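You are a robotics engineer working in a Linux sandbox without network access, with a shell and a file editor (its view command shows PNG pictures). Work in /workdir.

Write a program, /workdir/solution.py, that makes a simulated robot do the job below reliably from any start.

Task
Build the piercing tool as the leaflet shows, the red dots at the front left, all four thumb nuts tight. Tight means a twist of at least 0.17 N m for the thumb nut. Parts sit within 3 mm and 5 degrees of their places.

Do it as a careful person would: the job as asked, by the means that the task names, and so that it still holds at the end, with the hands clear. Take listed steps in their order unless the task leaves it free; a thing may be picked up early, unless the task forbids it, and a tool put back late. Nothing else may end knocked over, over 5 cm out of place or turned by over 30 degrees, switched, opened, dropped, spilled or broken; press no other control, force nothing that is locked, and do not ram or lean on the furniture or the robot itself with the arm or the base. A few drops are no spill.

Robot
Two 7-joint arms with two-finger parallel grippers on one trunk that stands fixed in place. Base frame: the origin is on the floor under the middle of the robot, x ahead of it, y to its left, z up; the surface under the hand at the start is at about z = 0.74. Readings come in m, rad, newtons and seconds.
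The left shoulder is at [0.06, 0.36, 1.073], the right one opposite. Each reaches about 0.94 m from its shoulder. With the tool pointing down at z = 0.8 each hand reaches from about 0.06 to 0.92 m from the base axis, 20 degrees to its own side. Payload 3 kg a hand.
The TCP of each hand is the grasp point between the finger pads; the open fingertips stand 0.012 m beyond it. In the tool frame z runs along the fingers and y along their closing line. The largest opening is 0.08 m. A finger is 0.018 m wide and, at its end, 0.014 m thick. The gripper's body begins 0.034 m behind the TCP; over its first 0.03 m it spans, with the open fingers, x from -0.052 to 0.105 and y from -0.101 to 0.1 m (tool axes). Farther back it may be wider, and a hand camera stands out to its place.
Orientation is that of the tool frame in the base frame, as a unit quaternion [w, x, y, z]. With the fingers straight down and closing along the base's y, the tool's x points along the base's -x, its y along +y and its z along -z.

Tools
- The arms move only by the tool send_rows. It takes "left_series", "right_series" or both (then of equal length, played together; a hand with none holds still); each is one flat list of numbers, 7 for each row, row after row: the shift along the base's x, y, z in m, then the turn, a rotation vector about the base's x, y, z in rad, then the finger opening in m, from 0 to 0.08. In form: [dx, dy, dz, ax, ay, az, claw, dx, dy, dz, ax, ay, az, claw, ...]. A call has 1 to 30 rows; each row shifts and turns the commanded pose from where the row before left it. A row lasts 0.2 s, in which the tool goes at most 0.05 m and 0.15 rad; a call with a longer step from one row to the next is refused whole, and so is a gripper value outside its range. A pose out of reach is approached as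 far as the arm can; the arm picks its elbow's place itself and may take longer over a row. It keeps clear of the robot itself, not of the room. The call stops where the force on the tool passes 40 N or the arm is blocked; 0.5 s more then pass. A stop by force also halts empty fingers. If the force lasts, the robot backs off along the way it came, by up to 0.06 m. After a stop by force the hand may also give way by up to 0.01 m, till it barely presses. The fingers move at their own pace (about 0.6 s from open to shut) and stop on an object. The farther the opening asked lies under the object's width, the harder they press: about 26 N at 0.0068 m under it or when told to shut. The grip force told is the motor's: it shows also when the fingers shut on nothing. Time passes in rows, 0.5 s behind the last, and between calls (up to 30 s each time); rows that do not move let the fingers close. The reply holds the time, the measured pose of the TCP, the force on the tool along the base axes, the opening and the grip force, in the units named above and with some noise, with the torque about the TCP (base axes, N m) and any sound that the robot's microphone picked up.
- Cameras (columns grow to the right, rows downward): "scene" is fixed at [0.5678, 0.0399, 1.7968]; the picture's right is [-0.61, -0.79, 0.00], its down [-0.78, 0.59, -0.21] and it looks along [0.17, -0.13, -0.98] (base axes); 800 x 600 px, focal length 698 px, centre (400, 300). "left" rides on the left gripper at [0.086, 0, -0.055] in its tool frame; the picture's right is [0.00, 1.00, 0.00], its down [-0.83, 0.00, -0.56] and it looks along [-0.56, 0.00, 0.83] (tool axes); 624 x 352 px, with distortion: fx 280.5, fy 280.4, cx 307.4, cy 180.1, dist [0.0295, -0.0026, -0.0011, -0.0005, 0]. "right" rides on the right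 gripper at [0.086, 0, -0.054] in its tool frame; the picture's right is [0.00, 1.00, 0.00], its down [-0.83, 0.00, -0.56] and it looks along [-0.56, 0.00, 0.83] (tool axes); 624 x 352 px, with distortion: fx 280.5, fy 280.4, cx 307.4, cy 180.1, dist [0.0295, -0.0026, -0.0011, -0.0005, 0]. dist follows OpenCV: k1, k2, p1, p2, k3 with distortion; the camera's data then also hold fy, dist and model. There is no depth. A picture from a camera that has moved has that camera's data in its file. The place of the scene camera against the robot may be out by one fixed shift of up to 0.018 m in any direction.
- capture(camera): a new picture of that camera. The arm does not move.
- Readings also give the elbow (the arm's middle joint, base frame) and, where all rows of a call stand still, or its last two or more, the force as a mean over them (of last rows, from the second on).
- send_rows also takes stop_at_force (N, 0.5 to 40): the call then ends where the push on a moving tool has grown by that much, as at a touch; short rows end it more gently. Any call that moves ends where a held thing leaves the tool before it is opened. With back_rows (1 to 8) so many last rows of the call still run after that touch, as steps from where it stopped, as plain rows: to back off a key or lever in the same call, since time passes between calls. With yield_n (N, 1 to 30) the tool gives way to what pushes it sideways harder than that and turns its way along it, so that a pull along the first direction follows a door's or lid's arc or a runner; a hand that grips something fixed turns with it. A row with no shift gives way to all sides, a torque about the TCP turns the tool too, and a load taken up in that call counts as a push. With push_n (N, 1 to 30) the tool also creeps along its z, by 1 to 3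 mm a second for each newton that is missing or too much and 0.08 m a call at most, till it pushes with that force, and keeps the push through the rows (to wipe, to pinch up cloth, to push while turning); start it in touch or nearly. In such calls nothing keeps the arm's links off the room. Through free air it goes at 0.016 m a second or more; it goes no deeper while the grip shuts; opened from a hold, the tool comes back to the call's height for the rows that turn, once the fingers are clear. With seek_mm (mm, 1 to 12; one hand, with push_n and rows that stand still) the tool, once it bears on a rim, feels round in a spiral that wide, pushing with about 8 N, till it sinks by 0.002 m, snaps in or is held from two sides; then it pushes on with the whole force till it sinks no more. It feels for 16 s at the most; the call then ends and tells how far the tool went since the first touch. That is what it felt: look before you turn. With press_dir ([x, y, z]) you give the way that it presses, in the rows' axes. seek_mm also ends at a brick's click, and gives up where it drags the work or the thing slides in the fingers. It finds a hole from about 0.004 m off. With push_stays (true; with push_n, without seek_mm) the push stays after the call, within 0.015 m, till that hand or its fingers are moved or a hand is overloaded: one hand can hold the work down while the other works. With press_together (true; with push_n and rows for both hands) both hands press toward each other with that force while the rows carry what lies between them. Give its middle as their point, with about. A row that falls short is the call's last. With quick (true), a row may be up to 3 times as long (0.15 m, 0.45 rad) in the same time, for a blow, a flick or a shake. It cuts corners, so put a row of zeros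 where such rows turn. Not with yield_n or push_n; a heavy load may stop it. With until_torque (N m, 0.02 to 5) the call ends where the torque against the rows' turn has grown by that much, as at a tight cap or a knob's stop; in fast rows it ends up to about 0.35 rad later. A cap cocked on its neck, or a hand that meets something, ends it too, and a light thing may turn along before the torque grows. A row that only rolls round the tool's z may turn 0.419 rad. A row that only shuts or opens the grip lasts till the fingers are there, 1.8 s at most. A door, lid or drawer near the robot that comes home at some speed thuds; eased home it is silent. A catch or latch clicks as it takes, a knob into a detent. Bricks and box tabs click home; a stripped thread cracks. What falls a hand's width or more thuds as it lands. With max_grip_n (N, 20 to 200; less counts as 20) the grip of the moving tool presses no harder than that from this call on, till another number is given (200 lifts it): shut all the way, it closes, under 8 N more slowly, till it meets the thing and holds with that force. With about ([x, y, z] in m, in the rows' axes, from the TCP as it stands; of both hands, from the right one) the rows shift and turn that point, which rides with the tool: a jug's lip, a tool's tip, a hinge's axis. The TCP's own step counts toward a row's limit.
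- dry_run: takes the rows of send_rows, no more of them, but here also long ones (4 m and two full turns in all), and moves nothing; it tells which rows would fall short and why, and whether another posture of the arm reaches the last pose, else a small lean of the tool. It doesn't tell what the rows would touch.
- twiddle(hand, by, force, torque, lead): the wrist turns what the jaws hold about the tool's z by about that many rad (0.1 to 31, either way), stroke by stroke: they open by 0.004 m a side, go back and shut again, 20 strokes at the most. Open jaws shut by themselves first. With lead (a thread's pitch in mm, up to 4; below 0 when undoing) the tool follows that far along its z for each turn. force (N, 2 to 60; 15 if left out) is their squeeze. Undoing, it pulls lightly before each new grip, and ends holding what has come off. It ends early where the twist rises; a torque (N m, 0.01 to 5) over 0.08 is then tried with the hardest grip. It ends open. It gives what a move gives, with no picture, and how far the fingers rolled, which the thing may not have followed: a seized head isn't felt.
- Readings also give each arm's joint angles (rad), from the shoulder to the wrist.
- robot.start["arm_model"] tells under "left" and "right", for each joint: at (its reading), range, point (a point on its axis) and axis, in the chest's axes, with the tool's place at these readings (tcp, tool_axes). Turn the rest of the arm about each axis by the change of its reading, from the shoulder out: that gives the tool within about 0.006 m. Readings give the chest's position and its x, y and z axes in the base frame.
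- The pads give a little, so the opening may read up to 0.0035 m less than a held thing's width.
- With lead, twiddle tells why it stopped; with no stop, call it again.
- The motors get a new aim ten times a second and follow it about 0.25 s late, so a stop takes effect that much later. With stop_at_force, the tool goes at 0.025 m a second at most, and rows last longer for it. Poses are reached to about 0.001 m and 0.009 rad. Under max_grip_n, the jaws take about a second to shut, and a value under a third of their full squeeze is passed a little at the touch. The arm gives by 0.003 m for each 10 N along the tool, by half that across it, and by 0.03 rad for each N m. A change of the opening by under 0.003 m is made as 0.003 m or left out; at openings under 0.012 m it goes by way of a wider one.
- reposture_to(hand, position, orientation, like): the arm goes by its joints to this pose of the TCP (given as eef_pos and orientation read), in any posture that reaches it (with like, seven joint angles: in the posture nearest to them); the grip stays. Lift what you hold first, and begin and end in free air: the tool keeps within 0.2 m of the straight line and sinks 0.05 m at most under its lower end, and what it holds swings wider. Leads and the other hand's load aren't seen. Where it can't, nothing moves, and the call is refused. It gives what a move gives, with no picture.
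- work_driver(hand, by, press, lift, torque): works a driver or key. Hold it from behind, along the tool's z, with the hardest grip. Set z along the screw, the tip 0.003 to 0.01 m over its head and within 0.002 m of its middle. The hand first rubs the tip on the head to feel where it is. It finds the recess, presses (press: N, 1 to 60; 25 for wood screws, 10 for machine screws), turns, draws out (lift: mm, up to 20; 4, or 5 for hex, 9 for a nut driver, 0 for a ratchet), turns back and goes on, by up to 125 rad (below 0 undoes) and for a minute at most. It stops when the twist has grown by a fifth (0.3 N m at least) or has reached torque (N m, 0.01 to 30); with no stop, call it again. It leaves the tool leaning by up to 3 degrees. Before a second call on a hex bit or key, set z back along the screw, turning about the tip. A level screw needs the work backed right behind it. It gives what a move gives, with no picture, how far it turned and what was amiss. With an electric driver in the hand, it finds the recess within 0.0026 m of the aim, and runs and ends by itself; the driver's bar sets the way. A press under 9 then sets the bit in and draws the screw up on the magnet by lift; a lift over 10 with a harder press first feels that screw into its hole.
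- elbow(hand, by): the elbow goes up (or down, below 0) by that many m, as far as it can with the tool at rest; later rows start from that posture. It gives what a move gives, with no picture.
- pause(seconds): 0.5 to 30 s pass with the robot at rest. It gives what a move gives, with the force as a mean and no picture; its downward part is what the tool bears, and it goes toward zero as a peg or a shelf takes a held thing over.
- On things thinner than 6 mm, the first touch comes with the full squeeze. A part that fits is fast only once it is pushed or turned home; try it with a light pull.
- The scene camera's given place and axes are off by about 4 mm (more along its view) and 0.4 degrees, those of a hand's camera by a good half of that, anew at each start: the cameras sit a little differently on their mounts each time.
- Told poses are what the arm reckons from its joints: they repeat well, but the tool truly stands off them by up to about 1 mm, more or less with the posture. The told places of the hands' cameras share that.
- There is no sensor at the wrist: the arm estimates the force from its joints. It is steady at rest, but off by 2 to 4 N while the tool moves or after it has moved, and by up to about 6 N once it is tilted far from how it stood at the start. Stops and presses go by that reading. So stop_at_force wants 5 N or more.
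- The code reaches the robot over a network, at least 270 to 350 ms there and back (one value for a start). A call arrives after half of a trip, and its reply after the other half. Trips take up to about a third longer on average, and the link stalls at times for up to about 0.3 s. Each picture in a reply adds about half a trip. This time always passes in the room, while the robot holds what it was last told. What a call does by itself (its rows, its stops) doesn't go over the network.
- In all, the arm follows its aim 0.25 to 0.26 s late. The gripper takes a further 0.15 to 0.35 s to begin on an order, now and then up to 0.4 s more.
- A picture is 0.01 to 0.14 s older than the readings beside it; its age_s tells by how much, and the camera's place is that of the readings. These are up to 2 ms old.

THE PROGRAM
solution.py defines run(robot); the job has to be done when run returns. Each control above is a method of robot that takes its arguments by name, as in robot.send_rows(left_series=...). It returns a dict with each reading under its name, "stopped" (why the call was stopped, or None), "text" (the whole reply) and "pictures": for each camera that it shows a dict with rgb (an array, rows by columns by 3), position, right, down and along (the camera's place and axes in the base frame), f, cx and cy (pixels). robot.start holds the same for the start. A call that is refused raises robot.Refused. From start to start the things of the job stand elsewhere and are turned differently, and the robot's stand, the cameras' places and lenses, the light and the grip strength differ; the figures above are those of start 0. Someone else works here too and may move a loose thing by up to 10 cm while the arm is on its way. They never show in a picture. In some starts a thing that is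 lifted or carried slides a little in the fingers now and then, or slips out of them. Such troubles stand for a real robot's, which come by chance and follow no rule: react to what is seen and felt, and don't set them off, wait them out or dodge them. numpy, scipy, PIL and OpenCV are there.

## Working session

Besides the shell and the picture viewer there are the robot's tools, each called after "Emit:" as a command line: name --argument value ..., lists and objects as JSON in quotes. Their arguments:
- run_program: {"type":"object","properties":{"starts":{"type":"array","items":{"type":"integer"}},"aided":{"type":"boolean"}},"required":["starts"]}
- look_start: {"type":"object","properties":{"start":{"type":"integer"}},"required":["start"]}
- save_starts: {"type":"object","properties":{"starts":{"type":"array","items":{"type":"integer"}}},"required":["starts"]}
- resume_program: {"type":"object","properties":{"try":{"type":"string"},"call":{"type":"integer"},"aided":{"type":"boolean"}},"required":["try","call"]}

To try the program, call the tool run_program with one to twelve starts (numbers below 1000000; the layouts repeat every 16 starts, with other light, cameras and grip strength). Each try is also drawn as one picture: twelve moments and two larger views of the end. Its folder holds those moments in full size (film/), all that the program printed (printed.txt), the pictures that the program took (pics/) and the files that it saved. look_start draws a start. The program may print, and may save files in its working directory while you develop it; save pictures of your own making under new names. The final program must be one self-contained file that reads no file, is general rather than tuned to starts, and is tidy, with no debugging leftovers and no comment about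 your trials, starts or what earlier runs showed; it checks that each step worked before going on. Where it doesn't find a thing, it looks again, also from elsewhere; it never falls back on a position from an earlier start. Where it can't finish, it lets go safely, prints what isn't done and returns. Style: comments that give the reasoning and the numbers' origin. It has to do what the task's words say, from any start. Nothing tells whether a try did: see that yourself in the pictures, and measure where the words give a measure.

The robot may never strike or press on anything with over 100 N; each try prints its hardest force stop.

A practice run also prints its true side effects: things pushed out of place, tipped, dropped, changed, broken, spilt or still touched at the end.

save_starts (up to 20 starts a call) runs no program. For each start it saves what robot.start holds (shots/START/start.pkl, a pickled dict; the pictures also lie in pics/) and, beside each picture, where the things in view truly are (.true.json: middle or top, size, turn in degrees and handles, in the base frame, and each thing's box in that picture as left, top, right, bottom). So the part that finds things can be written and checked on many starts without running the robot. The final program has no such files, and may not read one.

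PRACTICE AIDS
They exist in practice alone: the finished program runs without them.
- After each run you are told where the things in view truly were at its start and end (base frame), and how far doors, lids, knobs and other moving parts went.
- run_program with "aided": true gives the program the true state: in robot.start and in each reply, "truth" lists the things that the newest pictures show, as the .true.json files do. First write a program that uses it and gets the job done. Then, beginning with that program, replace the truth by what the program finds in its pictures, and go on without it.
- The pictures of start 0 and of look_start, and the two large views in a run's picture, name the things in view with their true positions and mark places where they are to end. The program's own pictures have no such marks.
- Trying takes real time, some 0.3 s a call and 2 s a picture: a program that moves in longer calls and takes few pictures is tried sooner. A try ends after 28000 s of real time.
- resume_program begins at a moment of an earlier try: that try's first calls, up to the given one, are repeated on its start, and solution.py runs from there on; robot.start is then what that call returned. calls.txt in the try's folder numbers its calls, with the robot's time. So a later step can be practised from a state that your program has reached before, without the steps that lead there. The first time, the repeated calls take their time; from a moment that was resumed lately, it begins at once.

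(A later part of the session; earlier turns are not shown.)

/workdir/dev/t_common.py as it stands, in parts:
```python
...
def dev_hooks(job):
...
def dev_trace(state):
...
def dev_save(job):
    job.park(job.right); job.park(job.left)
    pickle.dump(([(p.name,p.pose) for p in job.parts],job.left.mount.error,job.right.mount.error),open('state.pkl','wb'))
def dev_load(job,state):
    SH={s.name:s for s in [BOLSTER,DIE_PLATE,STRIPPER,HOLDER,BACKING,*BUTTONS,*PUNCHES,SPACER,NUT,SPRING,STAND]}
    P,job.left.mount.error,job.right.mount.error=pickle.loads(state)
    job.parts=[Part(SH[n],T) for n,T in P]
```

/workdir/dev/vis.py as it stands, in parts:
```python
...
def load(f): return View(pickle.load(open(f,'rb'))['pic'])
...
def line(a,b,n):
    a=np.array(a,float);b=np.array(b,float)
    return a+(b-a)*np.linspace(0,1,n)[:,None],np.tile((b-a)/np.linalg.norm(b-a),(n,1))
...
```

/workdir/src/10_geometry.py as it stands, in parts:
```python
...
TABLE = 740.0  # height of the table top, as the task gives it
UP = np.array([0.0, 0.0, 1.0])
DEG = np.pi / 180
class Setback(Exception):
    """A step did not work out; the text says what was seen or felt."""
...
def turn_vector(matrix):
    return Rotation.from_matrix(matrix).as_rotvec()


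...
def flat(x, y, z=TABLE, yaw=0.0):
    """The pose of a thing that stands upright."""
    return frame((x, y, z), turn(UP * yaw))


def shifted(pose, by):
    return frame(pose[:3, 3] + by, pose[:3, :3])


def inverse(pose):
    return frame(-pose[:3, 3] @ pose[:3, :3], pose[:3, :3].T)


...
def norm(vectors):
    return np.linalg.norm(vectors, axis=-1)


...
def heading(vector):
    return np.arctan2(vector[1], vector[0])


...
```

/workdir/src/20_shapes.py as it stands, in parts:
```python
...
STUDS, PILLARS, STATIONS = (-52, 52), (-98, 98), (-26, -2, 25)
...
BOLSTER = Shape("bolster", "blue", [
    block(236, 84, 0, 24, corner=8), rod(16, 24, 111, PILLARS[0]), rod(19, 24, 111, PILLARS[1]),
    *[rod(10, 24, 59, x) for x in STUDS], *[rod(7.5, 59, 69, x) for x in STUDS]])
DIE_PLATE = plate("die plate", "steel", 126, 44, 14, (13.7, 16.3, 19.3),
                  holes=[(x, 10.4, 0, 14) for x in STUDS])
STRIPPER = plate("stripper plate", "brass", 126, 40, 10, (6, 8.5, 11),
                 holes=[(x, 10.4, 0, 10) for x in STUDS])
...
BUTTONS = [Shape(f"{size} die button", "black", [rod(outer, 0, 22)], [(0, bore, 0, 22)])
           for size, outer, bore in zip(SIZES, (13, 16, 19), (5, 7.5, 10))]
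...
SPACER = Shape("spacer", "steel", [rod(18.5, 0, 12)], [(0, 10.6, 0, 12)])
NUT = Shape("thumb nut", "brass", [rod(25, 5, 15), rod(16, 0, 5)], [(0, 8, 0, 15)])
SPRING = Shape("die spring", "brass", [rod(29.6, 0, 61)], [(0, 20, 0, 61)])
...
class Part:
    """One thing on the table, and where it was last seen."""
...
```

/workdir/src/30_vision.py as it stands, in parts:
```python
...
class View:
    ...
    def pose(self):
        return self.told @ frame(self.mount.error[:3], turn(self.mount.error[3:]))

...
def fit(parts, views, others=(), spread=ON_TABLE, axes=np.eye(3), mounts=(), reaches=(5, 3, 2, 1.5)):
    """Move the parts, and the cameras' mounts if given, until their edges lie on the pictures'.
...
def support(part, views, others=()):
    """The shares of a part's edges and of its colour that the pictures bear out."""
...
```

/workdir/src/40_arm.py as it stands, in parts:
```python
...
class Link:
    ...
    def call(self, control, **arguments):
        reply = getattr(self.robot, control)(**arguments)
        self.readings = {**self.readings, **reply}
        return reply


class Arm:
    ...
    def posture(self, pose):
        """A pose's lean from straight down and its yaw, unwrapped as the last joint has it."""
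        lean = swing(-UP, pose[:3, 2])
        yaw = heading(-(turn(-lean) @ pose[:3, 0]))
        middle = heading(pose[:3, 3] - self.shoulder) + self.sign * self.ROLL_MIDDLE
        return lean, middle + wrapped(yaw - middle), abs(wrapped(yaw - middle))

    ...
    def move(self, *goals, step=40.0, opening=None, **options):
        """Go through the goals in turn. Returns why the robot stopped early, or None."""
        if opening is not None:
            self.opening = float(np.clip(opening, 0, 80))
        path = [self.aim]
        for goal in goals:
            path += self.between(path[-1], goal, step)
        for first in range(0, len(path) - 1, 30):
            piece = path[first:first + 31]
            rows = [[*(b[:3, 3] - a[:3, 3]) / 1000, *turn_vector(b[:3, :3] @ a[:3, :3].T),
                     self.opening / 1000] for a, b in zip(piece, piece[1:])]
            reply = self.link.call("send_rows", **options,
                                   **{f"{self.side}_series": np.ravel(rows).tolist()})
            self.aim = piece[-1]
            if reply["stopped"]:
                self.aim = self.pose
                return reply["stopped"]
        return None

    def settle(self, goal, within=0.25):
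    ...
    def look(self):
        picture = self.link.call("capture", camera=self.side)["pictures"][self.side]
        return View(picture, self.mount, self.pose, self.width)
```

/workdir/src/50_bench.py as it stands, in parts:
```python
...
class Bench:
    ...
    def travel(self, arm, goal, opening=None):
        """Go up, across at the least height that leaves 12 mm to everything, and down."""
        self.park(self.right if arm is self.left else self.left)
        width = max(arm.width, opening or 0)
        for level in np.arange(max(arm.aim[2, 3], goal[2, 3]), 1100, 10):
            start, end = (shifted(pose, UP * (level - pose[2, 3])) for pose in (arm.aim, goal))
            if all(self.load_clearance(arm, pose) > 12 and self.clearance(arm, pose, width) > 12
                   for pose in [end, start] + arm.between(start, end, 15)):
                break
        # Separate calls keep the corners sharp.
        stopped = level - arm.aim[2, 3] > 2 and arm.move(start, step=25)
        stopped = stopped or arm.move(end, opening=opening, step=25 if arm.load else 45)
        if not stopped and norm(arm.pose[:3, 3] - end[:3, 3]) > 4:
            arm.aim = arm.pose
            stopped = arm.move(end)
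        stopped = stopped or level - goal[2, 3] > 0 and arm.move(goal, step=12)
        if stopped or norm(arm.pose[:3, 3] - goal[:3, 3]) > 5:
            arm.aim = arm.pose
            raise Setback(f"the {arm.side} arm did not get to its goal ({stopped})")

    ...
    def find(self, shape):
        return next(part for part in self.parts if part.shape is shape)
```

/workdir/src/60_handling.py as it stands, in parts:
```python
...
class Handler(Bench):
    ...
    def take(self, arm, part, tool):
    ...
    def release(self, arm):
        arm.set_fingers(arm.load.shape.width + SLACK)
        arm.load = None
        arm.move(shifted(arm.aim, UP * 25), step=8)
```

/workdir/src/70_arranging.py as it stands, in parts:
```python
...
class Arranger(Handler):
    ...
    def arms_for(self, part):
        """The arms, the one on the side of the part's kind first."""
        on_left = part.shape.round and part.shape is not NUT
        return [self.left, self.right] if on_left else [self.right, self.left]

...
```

```bash
cd /workdir && cat src/70_arranging.py dev/t_common.py dev/t_ins.py dev/build.py dev/mkstate.py dev/lib.py
```

```text
# ---------------------------------------------------------------- bringing things within reach

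def pillar_feet(pose):
    return carry(pose, [(x, 0, 0) for x in PILLARS])


def ghosts(shape, poses):
    return [Part(shape, pose) for pose in poses]


def slide(pose, by):
    """The poses that a thing passes when it is pulled straight along the table."""
    return [shifted(pose, by * share) for share in np.linspace(0, 1, int(norm(by) / 10) + 2)]


def walk(pose, site):
    """The poses that the bolster passes when first its left pillar is pulled to the site's,
    the other one trailing, and then its right pillar."""
    feet, poses = pillar_feet(pose), [pose]
    for lead, goal in enumerate(pillar_feet(site)):
        for foot in np.linspace(feet[lead], goal, 10):
            feet[1 - lead] = foot + unit(feet[1 - lead] - foot) * (PILLARS[1] - PILLARS[0])
            feet[lead] = foot
            poses.append(flat(*feet.mean(0), heading(feet[1] - feet[0])))
    return poses


class Arranger(Handler):
    """The bolster starts beyond the left hand's reach, and the die plate and the punches beyond
    the reach of an upright hand. They are drawn nearer, after their way has been cleared."""

    ROOM = 22.0  # kept free round the way of a thing that is pulled: a finger and a margin

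    def __init__(self, robot):
        super().__init__(robot)
        self.reserved = []

    def arms_for(self, part):
        """The arms, the one on the side of the part's kind first."""
        on_left = part.shape.round and part.shape is not NUT
        return [self.left, self.right] if on_left else [self.right, self.left]

    def in_the_way(self, area, but):
        distance = floor_plan(area)
        return [part for part in self.parts if part is not but and part.shape not in PUNCHES
                and distance(part.skin[::3]).min() < self.ROOM]

    def free_spots(self, part, keep_off):
        """Places within easy reach and with room for the fingers all round, nearest first."""
        arm = self.arms_for(part)[0]
        to_parts = floor_plan([other for other in self.parts if other is not part])
        to_area = floor_plan(self.reserved + keep_off)
        spots = area_grid(10, TABLE).reshape(-1, 3)
        # An upright hand reaches 800 mm from its shoulder; the table begins at x = 540.
        spots = spots[(norm((spots - arm.shoulder)[:, :2]) < 765) & (np.abs(spots[:, 1] + 120) < 470)]
        rim = outline(part.shape.solids[0], 0, 8)[0]
        options = []
        for spin in [0] if part.shape.round else np.arange(-90, 91, 30) * DEG:
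            yaw = heading(part.pose[:3, 0]) + spin
            points = spots[:, None] + carry(flat(0, 0, 0, yaw), rim)
            room = np.minimum(to_parts(points), to_area(points) - 4).min(1)
            cost = norm(spots - part.middle) + 60 * abs(spin) + 8 * (36 - room).clip(0)
            good = (room > self.ROOM + 2) & (points[..., 0].min(1) > 575)
            options += [(c, spot, yaw) for c, spot in zip(cost[good], spots[good])]
        options.sort(key=lambda option: option[0])
        return (flat(*spot, yaw) for _, spot, yaw in options[:60:4])

    def set_aside(self, part, keep_off=()):
        for spot in self.free_spots(part, list(keep_off)):
            for arm in self.arms_for(part):
                plan = self.plan(arm, part, spot)
                if plan:
                    self.take(arm, part, plan[0])
                    return self.put_down(arm, plan[1])
        raise Setback(f"the {part.name} cannot be set aside")

    def clear(self, area, but):
        for part in sorted(self.in_the_way(area, but), key=lambda part: -part.shape.height):
            self.set_aside(part, area)

    def stand_pull(self):
        """How far to draw the stand for its punches to be taken with a modest tilt."""
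        stand = self.find(STAND)
        way = (self.left.shoulder - stand.middle) * (1, 1, 0)
        farthest = max(norm((part.middle - self.left.shoulder)[:2])
                       for part in self.parts if part.shape in PUNCHES)
        return unit(way) * min(farthest - 850, 38) if farthest > 858 else np.zeros(3)

    def choose_site(self):
        """A place for the bolster where both hands get over both studs, with little in the way."""
        bolster, stand = self.find(BOLSTER), self.find(STAND)
        to_stand = floor_plan(ghosts(STAND, slide(stand.pose, self.stand_pull())))
        options = []
        for x, y in itertools.product(range(660, 741, 10), range(-40, 41, 10)):
            site = flat(x, y, TABLE, -np.pi / 2)
            studs = carry(site, [(x, 0, 50) for x in STUDS])
            if all(arm.spare_reach(frame(stud, tool_axes(0))) > 18
                   for arm in (self.left, self.right) for stud in studs):
                blocking = self.in_the_way(ghosts(BOLSTER, walk(bolster.pose, site)), bolster)
                crowding = max(0, 45 - to_stand(Part(BOLSTER, site).skin).min())
                cost = sum(1 if part.shape.round else 3 for part in blocking) + crowding / 10
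                options.append((cost + norm(site[:3, 3] - bolster.pose[:3, 3]) / 200, site))
        return min(options, key=lambda option: option[0])[1]

    def pull_pillar(self, index, by):
        """Grip a pillar so that a pad pushes it, and pull it along the table."""
        bolster = self.find(BOLSTER)
        # With the fingertips 72 mm up the palm clears the pillar, and the bolster does not tip.
        point = pillar_feet(bolster.pose)[index] + 72 * UP
        options = []
        for arm, tilt, side, askew in itertools.product(
                (self.right, self.left), (0, 10, 20, 28, 35), (-90, 90), range(-45, 46, 15)):
            tool = grip_axes_over(point, heading(by) + (side + askew) * DEG, tilt * DEG)
            if min(arm.spare_reach(shifted(tool, step)) for step in (0, by, 50 * UP)) > 7:
                cost = tilt / 20 + (askew / 20) ** 2 + (norm(arm.aim[:3, 3] - point) > 300) / 2
                options.append((cost, arm, tool))
        for _, arm, tool in sorted(options, key=lambda option: option[0]):
            if all(self.clearance(arm, shifted(tool, step), 36, ignore) > 3
                   for step, ignore in [(0, []), (by / 2, [bolster]), (by, [bolster])]):
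                break
        else:
            raise Setback("no hand can grip the bolster's pillar")
        self.travel(arm, shifted(tool, 45 * UP), opening=80)
        if not self.relocate(bolster, arm.look()):
            raise Setback("the bolster is not where it was")
        tool = shifted(tool, pillar_feet(bolster.pose)[index] + 72 * UP - point)
        if arm.move(tool, step=5, opening=36, stop_at_force=10):
            raise Setback("the fingers met something on the way to the pillar")
        arm.set_fingers(0)
        # The arm gives 0.55 mm for each newton; it takes 20 N to draw the bolster lengthwise
        # and 13 N to swing one end round.
        lengthwise = abs(unit(by) @ bolster.pose[:3, 0])
        arm.move(shifted(tool, by + unit(by) * 0.55 * (13 + 7 * lengthwise)), step=5)
        moved = arm.pose[:3, 3] - tool[:3, 3]
        print('pull',arm.side,index,by,moved,arm.width,arm.force, arm.link.readings['text'][:200])
        arm.move(shifted(tool, moved * (1, 1, 0)), step=5)
        print('   relaxed',arm.pose[:3,3]-arm.aim[:3,3],arm.force)
        arm.set_fingers(36)
        print('   open',arm.pose[:3,3]-arm.aim[:3,3],arm.force)
        arm.move(shifted(arm.aim, 45 * UP), step=10)
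        arm.set_fingers(80)
        feet = pillar_feet(bolster.pose)
        for foot in np.linspace(feet[index], feet[index] + moved * (1, 1, 0), 10):
            feet[1 - index] = foot + unit(feet[1 - index] - foot) * (PILLARS[1] - PILLARS[0])
            feet[index] = foot
        bolster.pose = guess = flat(*feet.mean(0), heading(feet[1] - feet[0]))
        ok=self.relocate(bolster, arm.look(), reaches=(16, 12, 8, 5, 3, 2, 1.5))
        print(ok,pillar_feet(bolster.pose)-pillar_feet(guess))

    def bring_bolster(self):
        bolster, site = self.find(BOLSTER), self.choose_site()
        print('site',site[:3,3])
        self.reserved = ghosts(BOLSTER, [site]) + ghosts(STAND, slide(self.find(STAND).pose, self.stand_pull()))
        self.clear(ghosts(BOLSTER, walk(bolster.pose, site)), bolster)
        for _ in range(10):
            misses = pillar_feet(site) - pillar_feet(bolster.pose)
            if norm(misses).max() < 10:
                return
            index = 0 if norm(misses[0]) > 9 else 1
            self.pull_pillar(index, misses[index] / np.ceil(norm(misses[index]) / 70))
        raise Setback("the bolster does not get to its site")

    def bring_plate(self, plate):
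        """Draw a plate that is too far off to be gripped by pressing the fingertips on it."""
        arm = self.right
        out = (plate.middle - arm.shoulder) * (1, 1, 0)
        options = []
        for bearing in np.arange(-6, 7) * DEG:
            by = 772 * along(heading(out) + bearing) - out
            blocking = self.in_the_way(ghosts(plate.shape, slide(plate.pose, by)), plate)
            fixed = sum(part.shape in (BOLSTER, STAND) for part in blocking)
            options.append((100 * fixed + len(blocking) + norm(by) / 60, by))
        by = min(options, key=lambda option: option[0])[1]
        self.clear(ghosts(plate.shape, slide(plate.pose, by)), plate)
        point = carry(plate.pose, UP * plate.shape.top)
        for tilt in (10, 20, 28, 35, 40):
            tool = grip_axes_over(point, heading(out) + np.pi, tilt * DEG)
            tool = shifted(tool, point - carry(tool, (-9, 0, 12)))
            if arm.spare_reach(shifted(tool, -3 * UP)) > 5:
                break
        print('plate',by,tilt,arm.spare_reach(tool),[self.clearance(arm,shifted(tool,b),0,[plate]) for b in (0,by)])
        self.travel(arm, shifted(tool, 30 * UP), opening=0)
        self.relocate(plate, arm.look())
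        arm.move(shifted(tool, 5 * UP), step=8)
        print(arm.move(shifted(tool, -5 * UP), step=1, stop_at_force=6),arm.pose[:3,3]-tool[:3,3],arm.force)
        start = shifted(tool, UP * (arm.pose[2, 3] - tool[2, 3] - 2))
        arm.move(start);print(arm.force)
        print(arm.move(shifted(start, by), step=3),arm.force)
        arm.move(shifted(arm.aim, 35 * UP), step=8, opening=80)
        plate.pose = guess = shifted(plate.pose, by)
        print(self.relocate(plate, arm.look(), reaches=(16, 12, 8, 5, 3, 2, 1.5)),plate.pose[:3,3]-guess[:3,3],turn_vector(plate.pose[:3,:3]@guess[:3,:3].T)/DEG)


import pickle, time
np.set_printoptions(precision=2,suppress=True,linewidth=200)
LOG=[]
def dev_hooks(job):
    link=job.left.link
    look=Arm.look; call=Link.call
    state=dict(n=0)
    def call2(self,control,**a):
        r=call(self,control,**a); state['n']+=1; state['last']=r
        return r
    Link.call=call2
    def look2(self):
        v=look(self); r=state['last']
        pickle.dump(dict(n=state['n'],side=self.side,pic=r['pictures'][self.side],truth=r.get('truth'),tool=self.pose,width=self.width,
            mount=self.mount.error.copy(),parts=[(p.name,p.pose) for p in job.parts],load=job.parts.index(self.load) if self.load else None,grip=self.grip),open('look_%04d.pkl'%state['n'],'wb'))
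        return v
    Arm.look=look2
    return state
def dev_trace(state):
    call=Link.call; f=open('trace.txt','w')
    def call3(self,control,**a):
        r=call(self,control,**a)
        side='left' if ('left_series' in a or a.get('hand')=='left' or a.get('camera')=='left') else 'right'
        R=self.readings; opts={k:v for k,v in a.items() if not k.endswith('series')}
        rows=np.reshape(a.get(side+'_series',np.zeros(7)),(-1,7))
        print(state['n'],control,side,len(rows),rows[:,:3].sum(0)*1000,round(rows[-1,6]*1000,1),opts,'->',np.array(R[side+'_eef_pos'])*1000,'F',R[side+'_wrist_force'],'w',round(R[side+'_gripper_width']*1000,1),r.get('stopped') or '',{k:v for k,v in r.items() if k not in ('text','pictures','stopped','time_s','truth') and not k.startswith(('left_','right_','chest'))} or '',file=f,flush=True)
        if r.get('stopped') and 'as much as was asked' not in r['stopped']: print('STOP',state['n'],r['stopped'][:150])
        return r
    Link.call=call3
def dev_save(job):
    job.park(job.right); job.park(job.left)
    pickle.dump(([(p.name,p.pose) for p in job.parts],job.left.mount.error,job.right.mount.error),open('state.pkl','wb'))
def dev_load(job,state):
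    SH={s.name:s for s in [BOLSTER,DIE_PLATE,STRIPPER,HOLDER,BACKING,*BUTTONS,*PUNCHES,SPACER,NUT,SPRING,STAND]}
    P,job.left.mount.error,job.right.mount.error=pickle.loads(state)
    job.parts=[Part(SH[n],T) for n,T in P]
def run(robot):
    job=Arranger(robot); st=dev_hooks(job); t=time.time()
    job.survey(); print('survey',len(job.parts),st['n'],time.time()-t)
    job.bring_bolster(); print(st['n'],time.time()-t)
    job.bring_plate(job.find(DIE_PLATE)); print(st['n'],time.time()-t)
    job.park(job.right)
    pickle.dump(([(p.name,p.pose) for p in job.parts],job.left.mount.error,job.right.mount.error),open('state.pkl','wb')); print(st['n'])
import sys,glob
# usage: build.py [test file ...]  -> solution.py
src=''.join(open(f).read() for f in sorted(glob.glob('/workdir/src/*.py')))
for t in sys.argv[1:]: src+='\n\n'+open(t).read()
open('/workdir/solution.py','w').write(src.rstrip()+'\n')
compile(src,'solution.py','exec')
import sys
open('/workdir/dev/t_state.py','w').write('STATE='+repr(open(f'/workdir/runs/{sys.argv[1]}/state.pkl','rb').read())+'\n')
import glob,pickle,time,sys,os
exec(''.join(open(f).read() for f in sorted(glob.glob('/workdir/src/*.py'))))
np.set_printoptions(precision=2,suppress=True,linewidth=200)
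SH={s.name:s for s in [BOLSTER,DIE_PLATE,STRIPPER,HOLDER,BACKING,*BUTTONS,*PUNCHES,SPACER,NUT,SPRING]}
def load_survey(f):
    S=pickle.load(open(f,'rb')); M={'left':Mount(),'right':Mount()}
    V=[View(s['pic'],M[s['side']],s['tool'],s['width']) for s in S]
    P=[]
    for s in S:
        for t in s['truth'] or []:
            c=np.array(t['centre'])*1000
            p=Part(SH[t['name']],flat(c[0],c[1],t['foot_top_z'][0]*1000,t['yaw']*DEG))
            old=[q for q in P if q.shape is p.shape and (norm(q.middle-p.middle)<5 or p.shape not in(NUT,SPACER,SPRING))]
            if not old: P.append(p)
            elif norm(old[0].middle-p.middle)>5: print('  moved',p.name,old[0].middle,p.middle)
    pu={p.name:p for p in P}
    P.append(Part(STAND,pu['small punch'].pose.copy())); P[-1].pose[2,3]=TABLE
    return V,M,P
def draw(v,parts,others=None,sc=2,reach=2,crop=None):
    im=cv2.resize((v.image*255).astype(np.uint8)[...,::-1],None,fx=sc,fy=sc,interpolation=cv2.INTER_CUBIC)
    box=[]
    for p in parts:
        pts,tr,n,off,ok=v.match(p,others or parts,reach); ok=ok>GRAIN
        if not len(pts): continue
        uv=v.project(pts); box.append(uv)
        for q,o,k in zip(uv,off,ok):
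            cv2.circle(im,tuple(np.round((q+0.5)*sc-0.5).astype(int)),1 if sc>2 else 0,(0,255,0) if k and abs(o)<0.7 else (255,0,255),-1)
    if crop and box:
        b=np.vstack(box); a=np.clip((b.min(0)-crop)*sc,0,None).astype(int); e=((b.max(0)+crop)*sc).astype(int); im=im[a[1]:e[1],a[0]:e[0]]
    return np.ascontiguousarray(im[::-1,::-1])
def sheet(ims,fn='/workdir/v/a.png',W=1900):
    rows=[];cur=[];w=0
    for im in ims:
        im=im[:,:W]
        if w+im.shape[1]>W and cur: rows.append(cur);cur=[];w=0
        cur.append(im);w+=im.shape[1]
    rows.append(cur); out=[]
    for r in rows:
        H=max(i.shape[0] for i in r); o=np.zeros((H,W,3),np.uint8); x=0
        for i in r: o[:i.shape[0],x:x+i.shape[1]]=i; x+=i.shape[1]
        out.append(o)
    cv2.imwrite(fn,np.vstack(out))
SURV=sorted(glob.glob('/workdir/runs/*/survey.pkl'))
SH['punch stand']=STAND
def load_looks(run,lo=0,hi=10**9,fresh=False):
    M={'left':Mount(),'right':Mount()}; V=[]
    for f in sorted(glob.glob(f'/workdir/runs/{run}/look_*.pkl')):
        d=pickle.load(open(f,'rb'))
        if not lo<=d['n']<=hi: continue
        if not fresh: M[d['side']].error=d['mount']
        v=View(d['pic'],M[d['side']],d['tool'],d['width']); v.d=d; v.n=d['n']
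        v.parts=[Part(SH[n],T) for n,T in d['parts']]
        if d['load'] is not None: v.parts[d['load']].pose=d['tool']@d['grip']
        V.append(v)
    return V,M
```

```bash
cd /workdir && ls runs/013_start2 runs/013_start2/film runs/013_start2/pics | head -120; cat runs/013_start2/printed.txt; head -50 runs/013_start2/calls.txt; ls start0 start0/pics v
```

```text
runs/013_start2:
calls.txt
film
film.png
look_0004.pkl
look_0007.pkl
look_0009.pkl
look_0012.pkl
look_0015.pkl
look_0018.pkl
look_0021.pkl
look_0025.pkl
look_0027.pkl
look_0030.pkl
look_0032.pkl
look_0035.pkl
look_0038.pkl
look_0051.pkl
look_0065.pkl
look_0078.pkl
look_0090.pkl
look_0103.pkl
look_0117.pkl
look_0125.pkl
look_0128.pkl
look_0136.pkl
look_0139.pkl
look_0147.pkl
look_0150.pkl
look_0158.pkl
look_0162.pkl
look_0170.pkl
look_0173.pkl
look_0185.pkl
look_0192.pkl
pics
printed.txt
solution.py
state.pkl

runs/013_start2/film:
00_0s.png
01_18s.png
02_44s.png
03_61s.png
04_95s.png
05_121s.png
06_147s.png
07_186s.png
08_221s.png
09_262s.png
10_330s.png
11_378s.png

runs/013_start2/pics:
000_left.json
000_left.png
000_right.json
000_right.png
000_scene.json
000_scene.png
005_right.json
005_right.png
008_right.json
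008_right.png
011_right.json
011_right.png
015_right.json
015_right.png
018_right.json
018_right.png
022_right.json
022_right.png
026_right.json
026_right.png
032_left.json
032_left.png
034_left.json
034_left.png
038_left.json
038_left.png
041_left.json
041_left.png
044_left.json
044_left.png
049_left.json
049_left.png
066_left.json
066_left.png
084_right.json
084_right.png
099_right.json
099_right.png
113_right.json
113_right.png
128_left.json
128_left.png
144_right.json
144_right.png
153_right.json
153_right.png
157_right.json
157_right.png
166_right.json
166_right.png
169_right.json
169_right.png
178_right.json
178_right.png
181_right.json
181_right.png
190_right.json
190_right.png
195_right.json
195_right.png
203_right.json
203_right.png
207_right.json
207_right.png
220_right.json
survey 20 35 50.95855093002319
site [700. -40. 740.]
pull right 0 [-54.52  26.14  -0.  ] [-56.13  25.05  -1.72] 15.8 [14.4 -1.7 -1.4] time_s: 240.0
left_eef_pos: [0.4002, 0.4499, 1.0492]
left_orientation: [0.0, -0.003, 1.0, 0.0]
left_wrist_force: [1.1, -2.2, -1.5]
left_ft_torque: [0.3, 0.03, -0.22]
left_gripper_width: 0.0289
left_gr
   relaxed [-0.7   0.3  -1.82] [-1.2  2.8 -0.9]
   open [ 0.9  -1.3  -0.82] [-1.1  0.  -0.5]
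True [[ 2.89  2.32  0.  ]
 [-8.74  4.76  0.  ]]
pull right 0 [-55.64  25.89  -0.  ] [-56.08  18.96  -2.85] 15.7 [ 10.3 -13.5  -1.5] time_s: 257.4
left_eef_pos: [0.4002, 0.4496, 1.0493]
left_orientation: [0.0, -0.004, 1.0, 0.001]
left_wrist_force: [0.7, -1.8, -0.2]
left_ft_torque: [0.26, -0.01, -0.25]
left_gripper_width: 0.0289
lef
   relaxed [-0.1   0.   -2.85] [ 0.2 -0.2 -1.1]
   open [ 0.7  -0.7  -0.45] [-0.3 -0.3 -0.8]
True [[ 2.74  1.75  0.  ]
 [-5.78  1.43  0.  ]]
pull right 0 [-58.14  31.25  -0.  ] [-58.79  24.35  -2.4 ] 16.0 [ 12.5 -15.4  -1. ] time_s: 279.5
left_eef_pos: [0.4002, 0.4496, 1.0493]
left_orientation: [0.0, -0.004, 1.0, 0.001]
left_wrist_force: [0.0, -1.8, -0.4]
left_ft_torque: [0.11, 0.13, -0.01]
left_gripper_width: 0.0289
left
   relaxed [ 0.   0.1 -2.4] [ 1.6  0.8 -1. ]
   open [ 0.2  0.  -1.3] [ 0.4 -1.8 -1.1]
True [[-0.39 -1.5   0.  ]
 [-3.01 -2.27  0.  ]]
pull right 1 [-53.03   0.61  -0.  ] [-54.77  -7.63   0.7 ] 19.0 [ 14.3 -12.8   1. ] time_s: 297.7
left_eef_pos: [0.4004, 0.4496, 1.0492]
left_orientation: [0.0, -0.004, 1.0, 0.001]
left_wrist_force: [2.0, -2.0, -0.8]
left_ft_torque: [0.25, 0.21, -0.24]
left_gripper_width: 0.0289
left
   relaxed [-0.3  0.1  0.6] [-2.2 -0.9  3. ]
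   open [-0.3  0.   0.6] [-0.6 -1.2 -1.1]
True [[-13.88  -0.39   0.  ]
 [  0.15  -0.    -0.  ]]
pull right 0 [15.6  8.5 -0. ] [17.73  7.46 -3.5 ] 15.8 [-3.2 -3.9  0.7] time_s: 319.3
left_eef_pos: [0.4, 0.4499, 1.0492]
left_orientation: [0.0, -0.004, 1.0, 0.0]
left_wrist_force: [-0.3, -2.5, -0.5]
left_ft_torque: [0.38, -0.07, -0.2]
left_gripper_width: 0.0289
left_gri
   relaxed [ 0.   0.  -3.5] [ 0.4 -1.7 -1.4]
   open [ 0.7  0.2 -0.1] [ 1.8 -1.6  0. ]
True [[ 0.44 -0.18 -0.  ]
 [ 1.3  -0.2  -0.  ]]
170 222.14367365837097
plate [-97.64  -4.06   0.  ] 35 14.88696547855045 [np.float64(15.0), np.float64(15.0)]
stopped in row 5 (right hand): the force on the tool changed by as much as was asked; the commanded pose now lies on the row's line, as far along as the tool got [-1.76 -0.07  1.11] [ 1.9 -1.2  0.2]
[-3.3 -2.7  2.9]
None [ 1.6 -2.2  2.2]
True [2.41 1.05 0.  ] [ 0.    0.   -0.26]
192 261.6776466369629
193
1 2.9 s send_rows
2 4.5 s send_rows
3 5.9 s send_rows
4 6.2 s capture
5 9.4 s send_rows
6 10.6 s send_rows
7 11.0 s capture
8 13.4 s send_rows
9 13.7 s capture
10 14.9 s send_rows
11 17.9 s send_rows
12 18.2 s capture
13 21.4 s send_rows
14 22.5 s send_rows
15 22.8 s capture
16 24.8 s send_rows
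17 25.8 s send_rows
18 26.1 s capture
19 27.4 s send_rows
20 30.6 s send_rows
21 30.9 s capture
22 37.0 s send_rows
23 40.5 s send_rows
24 43.6 s send_rows
25 44.0 s capture
26 46.0 s send_rows
27 46.3 s capture
28 49.1 s send_rows
29 50.3 s send_rows
30 50.6 s capture
31 56.0 s send_rows
32 56.4 s capture
33 57.5 s send_rows
34 61.0 s send_rows
35 61.3 s capture
36 83.2 s send_rows
37 86.9 s send_rows
38 87.2 s capture
39 89.0 s send_rows
40 90.8 s send_rows
41 92.2 s send_rows
42 93.7 s send_rows
43 95.4 s send_rows
44 96.5 s send_rows
45 98.9 s send_rows
46 100.3 s send_rows
47 101.9 s send_rows
48 103.2 s send_rows
49 107.5 s send_rows
50 108.5 s send_rows
start0:
pics

start0/pics:
000_left.json
000_left.png
000_right.json
000_right.png
000_scene.json
000_scene.png

v:
a.png
b.png
c.png
lay_all.png
leaf.png
scene0.png
scene1.png
scene2.png
scene3.png
```

View /workdir/start0/pics/000_scene.png

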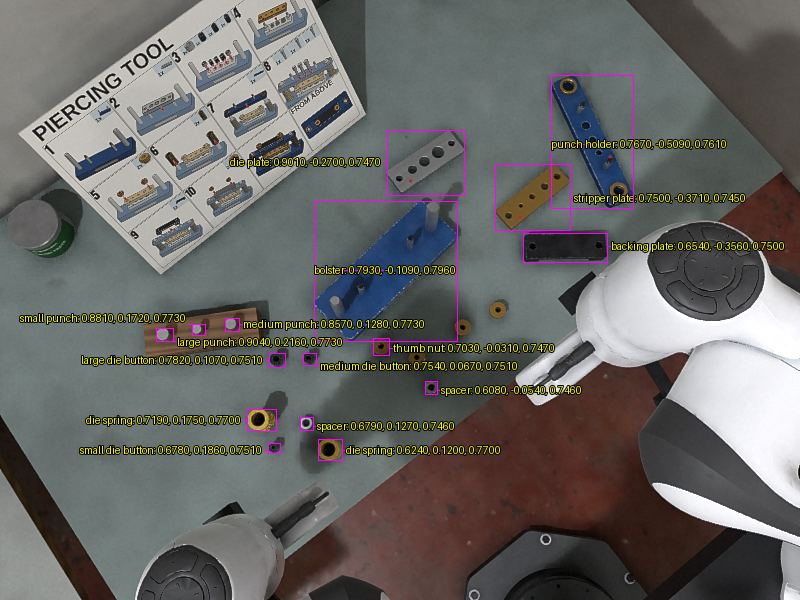

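View /workdir/v/lay_all.png

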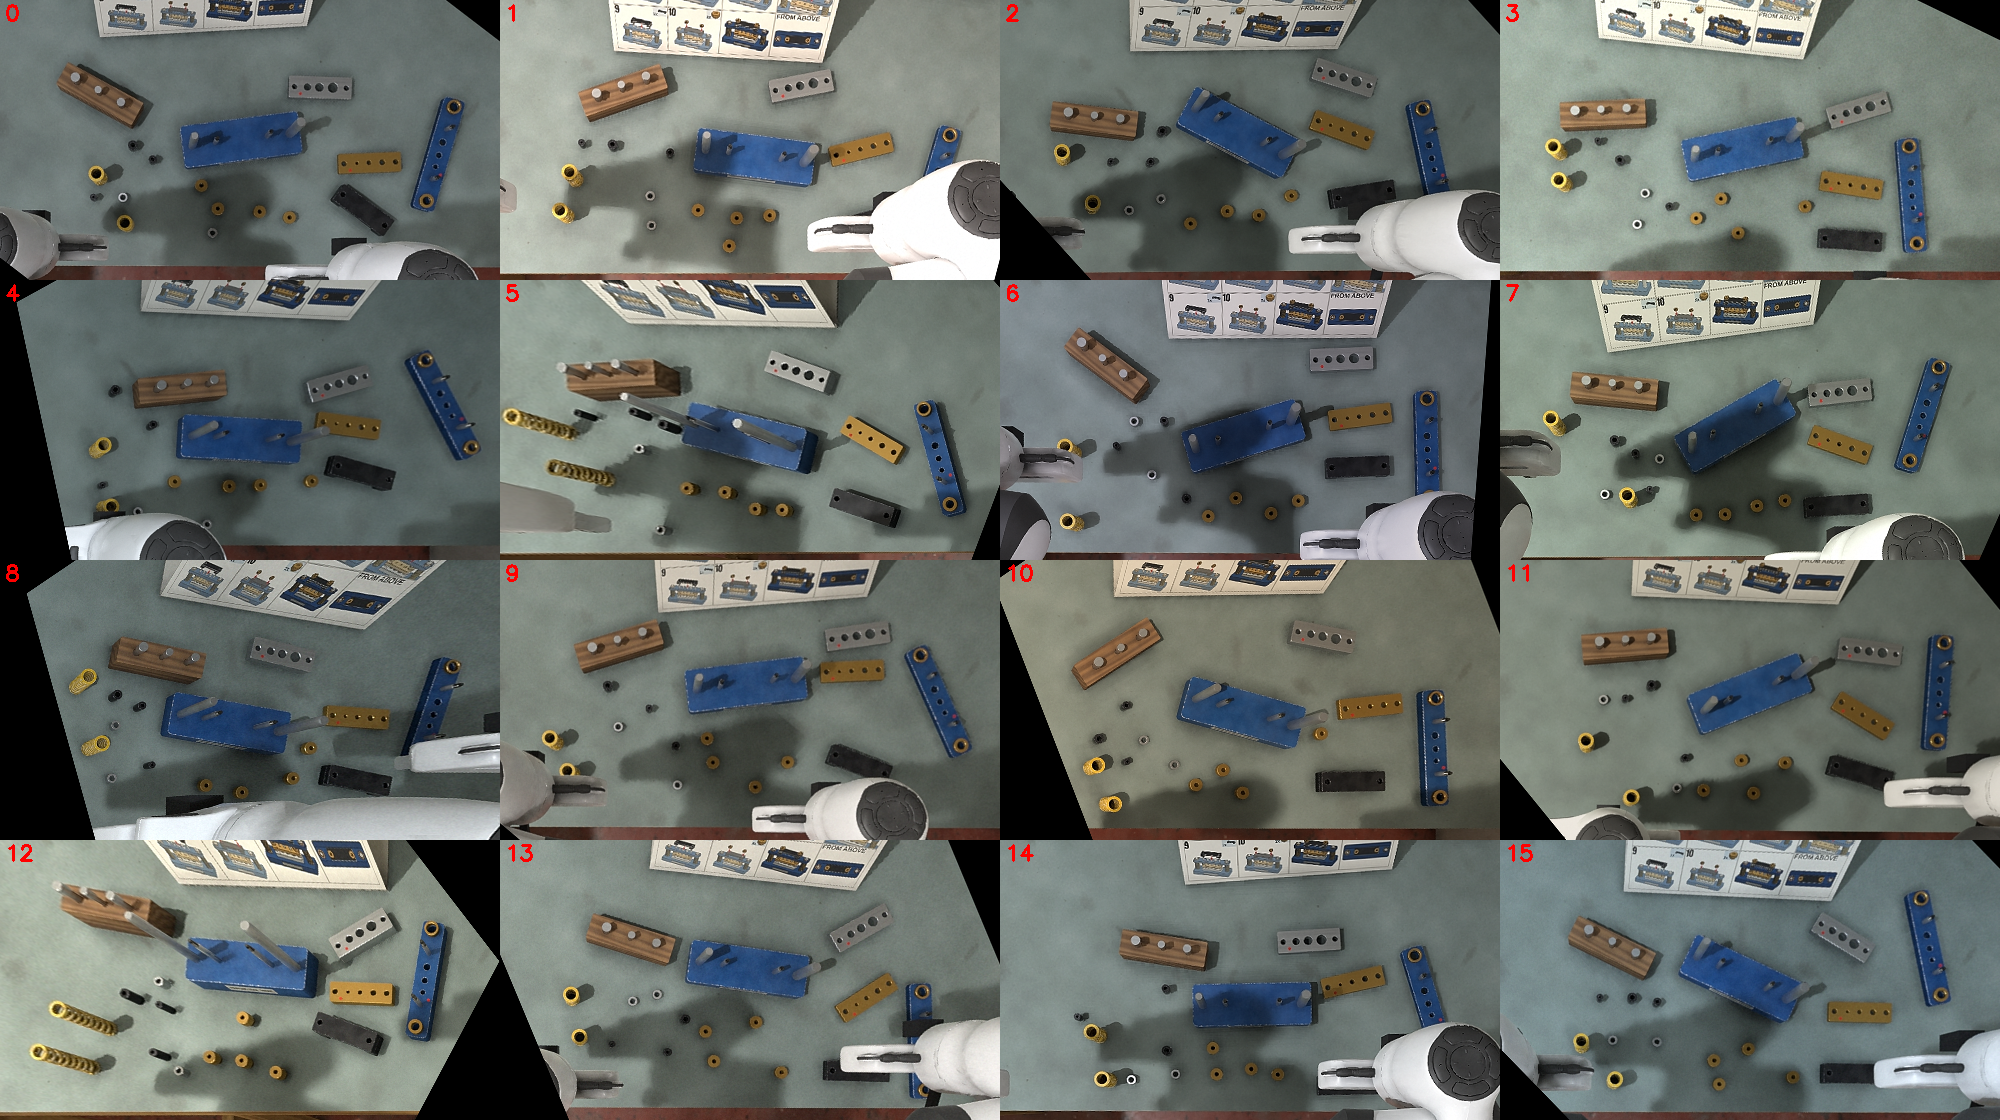

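```bash
cd /workdir && cat > src/80_assembling.py <<'EOF'
# ---------------------------------------------------------------- assembling

# A held part is centred and squared by the pads, but free along them and about their line.
IN_HAND = np.array([2, 0.15, 0.3, 0.005, 0.02, 0.005])
# The tool's told place is up to 1 mm off, so what it looks at may seem that far off the table.
NEARBY = np.array([5, 5, 0.7, 0.004, 0.004, 0.05])


class Assembler(Arranger):

    def tool_for(self, arm, seat, tool):
        """The tool pose, near the given one, that brings the held part upright onto a seat."""
        if arm.load.shape.round:
            seat = flat(*seat[:3, 3], heading((tool @ arm.grip)[:3, 0]))
        return seat @ inverse(arm.grip)

    def install(self, shape, guide, x, z, entry):
        guide = self.find(guide)
        seat = guide.pose @ flat(x, 0, z)
        options = [(arm, part) for part in self.parts if part.shape is shape and part not in self.built
                   for arm in self.arms_for(part)]
        for arm, part in options:
            plan = self.plan(arm, part, seat)
            if plan:
                break
        else:
            raise Setback(f"no hand can take the {shape.name} to its seat")
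        print('==', shape.name, arm.side, 'tilt', norm(arm.posture(plan[0])[0]) / DEG, 'yaw', arm.posture(plan[1])[1] / DEG)
        self.take(arm, part, plan[0])
        tool = self.tool_for(arm, seat, plan[1])
        self.travel(arm, shifted(tool, UP * (entry + 6)))
        view = arm.look()
        part.pose = arm.pose @ arm.grip
        seen = Part(guide.shape, guide.pose)
        others = [other for other in self.parts if other is not guide]
        fit([seen], [view], others, NEARBY, reaches=(4, 3, 2, 1.5))
        fit([part], [view], self.parts, IN_HAND, arm.pose[:3, :3], reaches=(4, 3, 2, 1.5))
        grip = inverse(arm.pose) @ part.pose
        print('  width', arm.width, 'guide', (seen.pose @ flat(x, 0, z))[:3, 3] - seat[:3, 3], turn_vector(seen.pose[:3, :3] @ guide.pose[:3, :3].T) / DEG, np.round(support(seen, [view], others), 2),
              'grip', grip[:3, 3] - arm.grip[:3, 3], turn_vector(grip[:3, :3] @ arm.grip[:3, :3].T) / DEG, np.round(support(part, [view], self.parts), 2))
        arm.grip = grip
        seat = seen.pose @ flat(x, 0, z)
        tool = self.tool_for(arm, flat(*seat[:3, 3], heading(seat[:3, 0])), tool)
        arm.move(shifted(tool, UP * (entry + 2)), step=2)
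        def tell(what, stopped):
            at = arm.pose @ arm.grip
            print('  ', what, at[:3, 3] - seat[:3, 3], turn_vector(arm.pose[:3, :3] @ tool[:3, :3].T) / DEG, arm.force, (stopped or '')[:60])
        tell('above', None)
        stopped = arm.move(shifted(tool, UP * (entry - 5)), step=1, stop_at_force=6)
        tell('enter', stopped)
        if stopped:
            r = arm.link.call("send_rows", push_n=8, seek_mm=3, press_dir=[0, 0, -1], **{f"{arm.side}_series": [0] * 6 + [0]})
            arm.aim = arm.pose
            print(r['text'][r['text'].find('chest axes'):][:900], r['stopped'])
            tell('seek', None)
            tool = shifted(tool, (arm.pose[:3, 3] - tool[:3, 3]) * (1, 1, 0))
        stopped = arm.move(shifted(tool, -UP * 2), step=2, stop_at_force=8)
        tell('down', stopped)
        if (arm.pose @ arm.grip)[2, 3] - seat[2, 3] > 2:
            raise Setback("not seated")
        part.pose = guide.pose @ flat(x, 0, z)
        self.built.append(part)
        if shape is NUT:
            return arm
        self.release(arm)
EOF
cat > dev/t_a.py <<'EOF'
def run(robot):
    job=Assembler(robot); st=dev_hooks(job); dev_trace(st); t=time.time(); dev_load(job,STATE)
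    job.built=[]
    try:
        job.install(DIE_PLATE,BOLSTER,0,24,46)
        for b,x in zip(BUTTONS,STATIONS): job.install(b,DIE_PLATE,x,0,14)
        for x in STUDS: job.install(SPACER,BOLSTER,x,38,32)
        job.install(STRIPPER,BOLSTER,0,50,20)
    except Setback as e: print('SETBACK',e)
    dev_save(job); print(st['n'],time.time()-t)
EOF
python3 dev/mkstate.py 013_start0 && python3 dev/build.py dev/t_common.py dev/t_state.py dev/t_a.py
```

```text
(no output)
```

Emit:
resume_program --try "013_start0" --call 157 --aided true

```text
start 0: the program ran to its end; ended at 321 s after 4 calls; force stops 0; side effects: none; picture: runs/014_start0/film.png
truly, at the start (base frame, m): bolster middle [0.793, -0.109, 0.796], turned -82.0 degrees; die plate middle [0.901, -0.27, 0.747], turned -92.0 degrees; small die button middle [0.678, 0.186, 0.751], turned -86.0 degrees; small punch middle [0.881, 0.172, 0.773], turned -118.0 degrees; medium die button middle [0.754, 0.067, 0.751], turned -124.0 degrees; medium punch middle [0.857, 0.128, 0.773], turned -118.0 degrees; large die button middle [0.782, 0.107, 0.751], turned -69.0 degrees; large punch middle [0.904, 0.216, 0.773], turned -118.0 degrees; spacer middle [0.608, -0.054, 0.746], turned -90.0 degrees; spacer middle [0.679, 0.127, 0.746], turned -55.0 degrees; stripper plate middle [0.75, -0.371, 0.745], turned -88.0 degrees; die spring middle [0.624, 0.12, 0.77], turned -118.0 degrees; die spring middle [0.719, 0.175, 0.77], turned -81.0 degrees; punch holder middle [0.767, -0.509, 0.761], turned -16.0 degrees; backing plate middle [0.654, -0.356, 0.75], turned -126.0 degrees; thumb nut middle [0.703, -0.031, 0.747], turned -60.0 degrees
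truly, at the end (base frame, m): bolster middle [0.698, -0.047, 0.796], turned -91.0 degrees; die plate middle [0.832, -0.278, 0.747], turned -96.0 degrees; small die button middle [0.678, 0.186, 0.751], turned -86.0 degrees; small punch middle [0.881, 0.172, 0.773], turned -118.0 degrees; medium die button middle [0.79, 0.16, 0.751], turned -105.0 degrees; medium punch middle [0.857, 0.128, 0.773], turned -118.0 degrees; large die button middle [0.782, 0.107, 0.751], turned -69.0 degrees; large punch middle [0.904, 0.216, 0.773], turned -118.0 degrees; spacer middle [0.608, -0.054, 0.746], turned -90.0 degrees; spacer middle [0.679, 0.127, 0.746], turned -55.0 degrees; stripper plate middle [0.75, -0.371, 0.745], turned -88.0 degrees; die spring middle [0.624, 0.12, 0.77], turned -118.0 degrees; die spring middle [0.719, 0.175, 0.77], turned -81.0 degrees; punch holder middle [0.767, -0.509, 0.761], turned -16.0 degrees; backing plate middle [0.654, -0.356, 0.75], turned -126.0 degrees; thumb nut middle [0.6, 0.011, 0.747], turned -20.0 degrees
== die plate right tilt 13.99999999994213 yaw 89.15100014720265
SETBACK the right arm did not get to its goal (None)
4 7.349050998687744
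```

```bash
cd /workdir && cat runs/014_start0/trace.txt; tail -3 runs/014_start0/calls.txt
```

```text
1 send_rows right 12 [430.88 169.83   0.  ] 80.0 {} -> [ 826.9 -279.7 1048.7] F [0.1, -2.1, 0.0] w 79.2  {'right hand out of reach, approached as far as the arm can': 'row 12 (row 12: the arm is stretched; short by 0.005 m and 0.017 rad)', "right joints allow a turn about the tool's z of": [3.316, -2.443]}
2 send_rows right 1 [5.38 1.23 0.3 ] 80.0 {} -> [ 826.7 -279.7 1048.3] F [0.1, -1.9, -0.1] w 79.2  {'right hand out of reach, approached as far as the arm can': 'row 1 (row 1: the arm is stretched; short by 0.005 m and 0.0 rad)', "right joints allow a turn about the tool's z of": [3.316, -2.443]}
3 send_rows right 22 [   0.      0.   -262.68] 80.0 {} -> [ 826.7 -279.   786.8] F [1.3, -0.7, 1.2] w 79.2  {"right joints allow a turn about the tool's z of": [3.142, -2.618]}
4 send_rows right 16 [-426.7 -171.   263.2] 80.0 {} -> [ 399.6 -449.9 1049.6] F [0.4, -1.2, 0.1] w 79.2  {"right joints allow a turn about the tool's z of": [3.316, -4.363]}
159 311.0 s send_rows
160 316.2 s send_rows
161 320.4 s send_rows
```

View /workdir/runs/014_start0/film.png

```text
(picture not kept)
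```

```bash
cd /workdir && python3 - <<'EOF'
import re
p='src/40_arm.py'; s=open(p).read()
s=s.replace('''            self.aim = piece[-1]
            if reply["stopped"]:
                self.aim = self.pose
                return reply["stopped"]
''','''            self.aim = piece[-1]
            stopped = reply["stopped"] or next((key for key in reply if "out of reach" in key), None)
            if stopped:
                self.aim = self.pose
                return stopped
''')
open(p,'w').write(s)
p='src/50_bench.py'; s=open(p).read()
s=s.replace('''        for level in np.arange(max(arm.aim[2, 3], goal[2, 3]), 1100, 10):
            start, end = (shifted(pose, UP * (level - pose[2, 3])) for pose in (arm.aim, goal))
''','''        # Someone may have moved a spring into the way, so everything passes over that height.
        hang = -arm.grip[:3, 3] @ goal[2, :3] if arm.load else 12
        for level in np.arange(max(TABLE + SPRING.height + 10 + hang, goal[2, 3]), 1100, 10):
            start, end = (shifted(pose, UP * max(0, level - pose[2, 3])) for pose in (arm.aim, goal))
''')
open(p,'w').write(s)
p='dev/t_common.py'; s=open(p).read()
s=s.replace("not k.startswith(('left_','right_','chest'))","not k.startswith(('left_','right_','chest','left joints','right joints'))")
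open(p,'w').write(s)
EOF
python3 dev/build.py dev/t_common.py dev/t_state.py dev/t_a.py
```

```text
(no output)
```

Emit:
resume_program --try "013_start0" --call 157 --aided true

```text
start 0: the program ran to its end; ended at 390 s after 36 calls; force stops 0; side effects: press button small is still touched; picture: runs/015_start0/film.png
truly, at the start (base frame, m): bolster middle [0.793, -0.109, 0.796], turned -82.0 degrees; die plate middle [0.901, -0.27, 0.747], turned -92.0 degrees; small die button middle [0.678, 0.186, 0.751], turned -86.0 degrees; small punch middle [0.881, 0.172, 0.773], turned -118.0 degrees; medium die button middle [0.754, 0.067, 0.751], turned -124.0 degrees; medium punch middle [0.857, 0.128, 0.773], turned -118.0 degrees; large die button middle [0.782, 0.107, 0.751], turned -69.0 degrees; large punch middle [0.904, 0.216, 0.773], turned -118.0 degrees; spacer middle [0.608, -0.054, 0.746], turned -90.0 degrees; spacer middle [0.679, 0.127, 0.746], turned -55.0 degrees; stripper plate middle [0.75, -0.371, 0.745], turned -88.0 degrees; die spring middle [0.624, 0.12, 0.77], turned -118.0 degrees; die spring middle [0.719, 0.175, 0.77], turned -81.0 degrees; punch holder middle [0.767, -0.509, 0.761], turned -16.0 degrees; backing plate middle [0.654, -0.356, 0.75], turned -126.0 degrees; thumb nut middle [0.703, -0.031, 0.747], turned -60.0 degrees
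truly, at the end (base frame, m): bolster middle [0.698, -0.047, 0.796], turned -91.0 degrees; die plate middle [0.698, -0.047, 0.774], turned -91.0 degrees; small die button middle [0.405, 0.449, 1.032], turned 78.0 degrees; small punch middle [0.881, 0.172, 0.773], turned -118.0 degrees; medium die button middle [0.79, 0.16, 0.751], turned -105.0 degrees; medium punch middle [0.857, 0.128, 0.773], turned -118.0 degrees; large die button middle [0.782, 0.107, 0.751], turned -69.0 degrees; large punch middle [0.904, 0.216, 0.773], turned -118.0 degrees; spacer middle [0.608, -0.054, 0.746], turned -90.0 degrees; spacer middle [0.679, 0.127, 0.746], turned -55.0 degrees; stripper plate middle [0.75, -0.371, 0.745], turned -88.0 degrees; die spring middle [0.624, 0.12, 0.77], turned -118.0 degrees; die spring middle [0.719, 0.175, 0.77], turned -81.0 degrees; punch holder middle [0.767, -0.509, 0.761], turned -16.0 degrees; backing plate middle [0.654, -0.356, 0.75], turned -126.0 degrees; thumb nut middle [0.6, 0.011, 0.747], turned -20.0 degrees
== die plate right tilt 13.99999999994213 yaw 89.15100014720265
  width 44.0 guide [-0.19 -0.46  0.93] [-0.16 -0.03  0.03] [0.91 0.93] grip [-0.52 -0.13  0.31] [ 0.04  0.51 -0.15] [0.72 0.97]
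   above [-0.41 -0.09 47.85] [0.34 0.46 0.34] [ 0.7 -1.6 -4.2] 
   enter [-0.81 -0.09 40.65] [0.34 0.46 0.34] [ 0.7 -1.4 -4.5] 
   down [-0.15 -0.04 -0.26] [0.16 0.28 0.12] [-0.4 -2.4  2.6] 
== small die button left tilt 11.99999999994228 yaw -80.00000000000003
  width 12.7 guide [-0.11 -0.62  0.83] [ 0.16 -0.01  0.36] [0.9  0.87] grip [-0.25  0.03  0.02] [0.03 0.18 0.01] [0.47 0.8 ]
   above [ 0.83  0.76 17.1 ] [ 0.18 -0.04 -0.26] [-0.4 -0.2  0.4] 
   enter [ 0.61  0.2  13.  ] [-0.11 -0.39 -0.29] [ 0.1 -0.7  1.6] stopped in row 7 (left hand): the force on the tool changed 
STOP 34 stopped in row 1 (left hand): it sank and bears again, or is held from two sides; the commanded pose is now the measured one
chest axes: [[1.0, 0.0, 0.0], [0.0, 1.0, 0.0], [0.0, 0.0, 1.0]]
stopped in row 1 (left hand): it sank and bears again, or is held from two sides; the commanded pose is now the measured one stopped in row 1 (left hand): it sank and bears again, or is held from two sides; the commanded pose is now the measured one
   seek [-0.58 -0.79  6.8 ] [-0.47 -0.99 -0.28] [-0.1 -0.4  0.8] 
   down [-0.56 -0.83  6.8 ] [-0.17 -0.64 -0.32] [-0.3  0.1  0.1] stopped in row 4 (left hand): the force on the tool changed 
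SETBACK not seated
36 81.91879487037659
```

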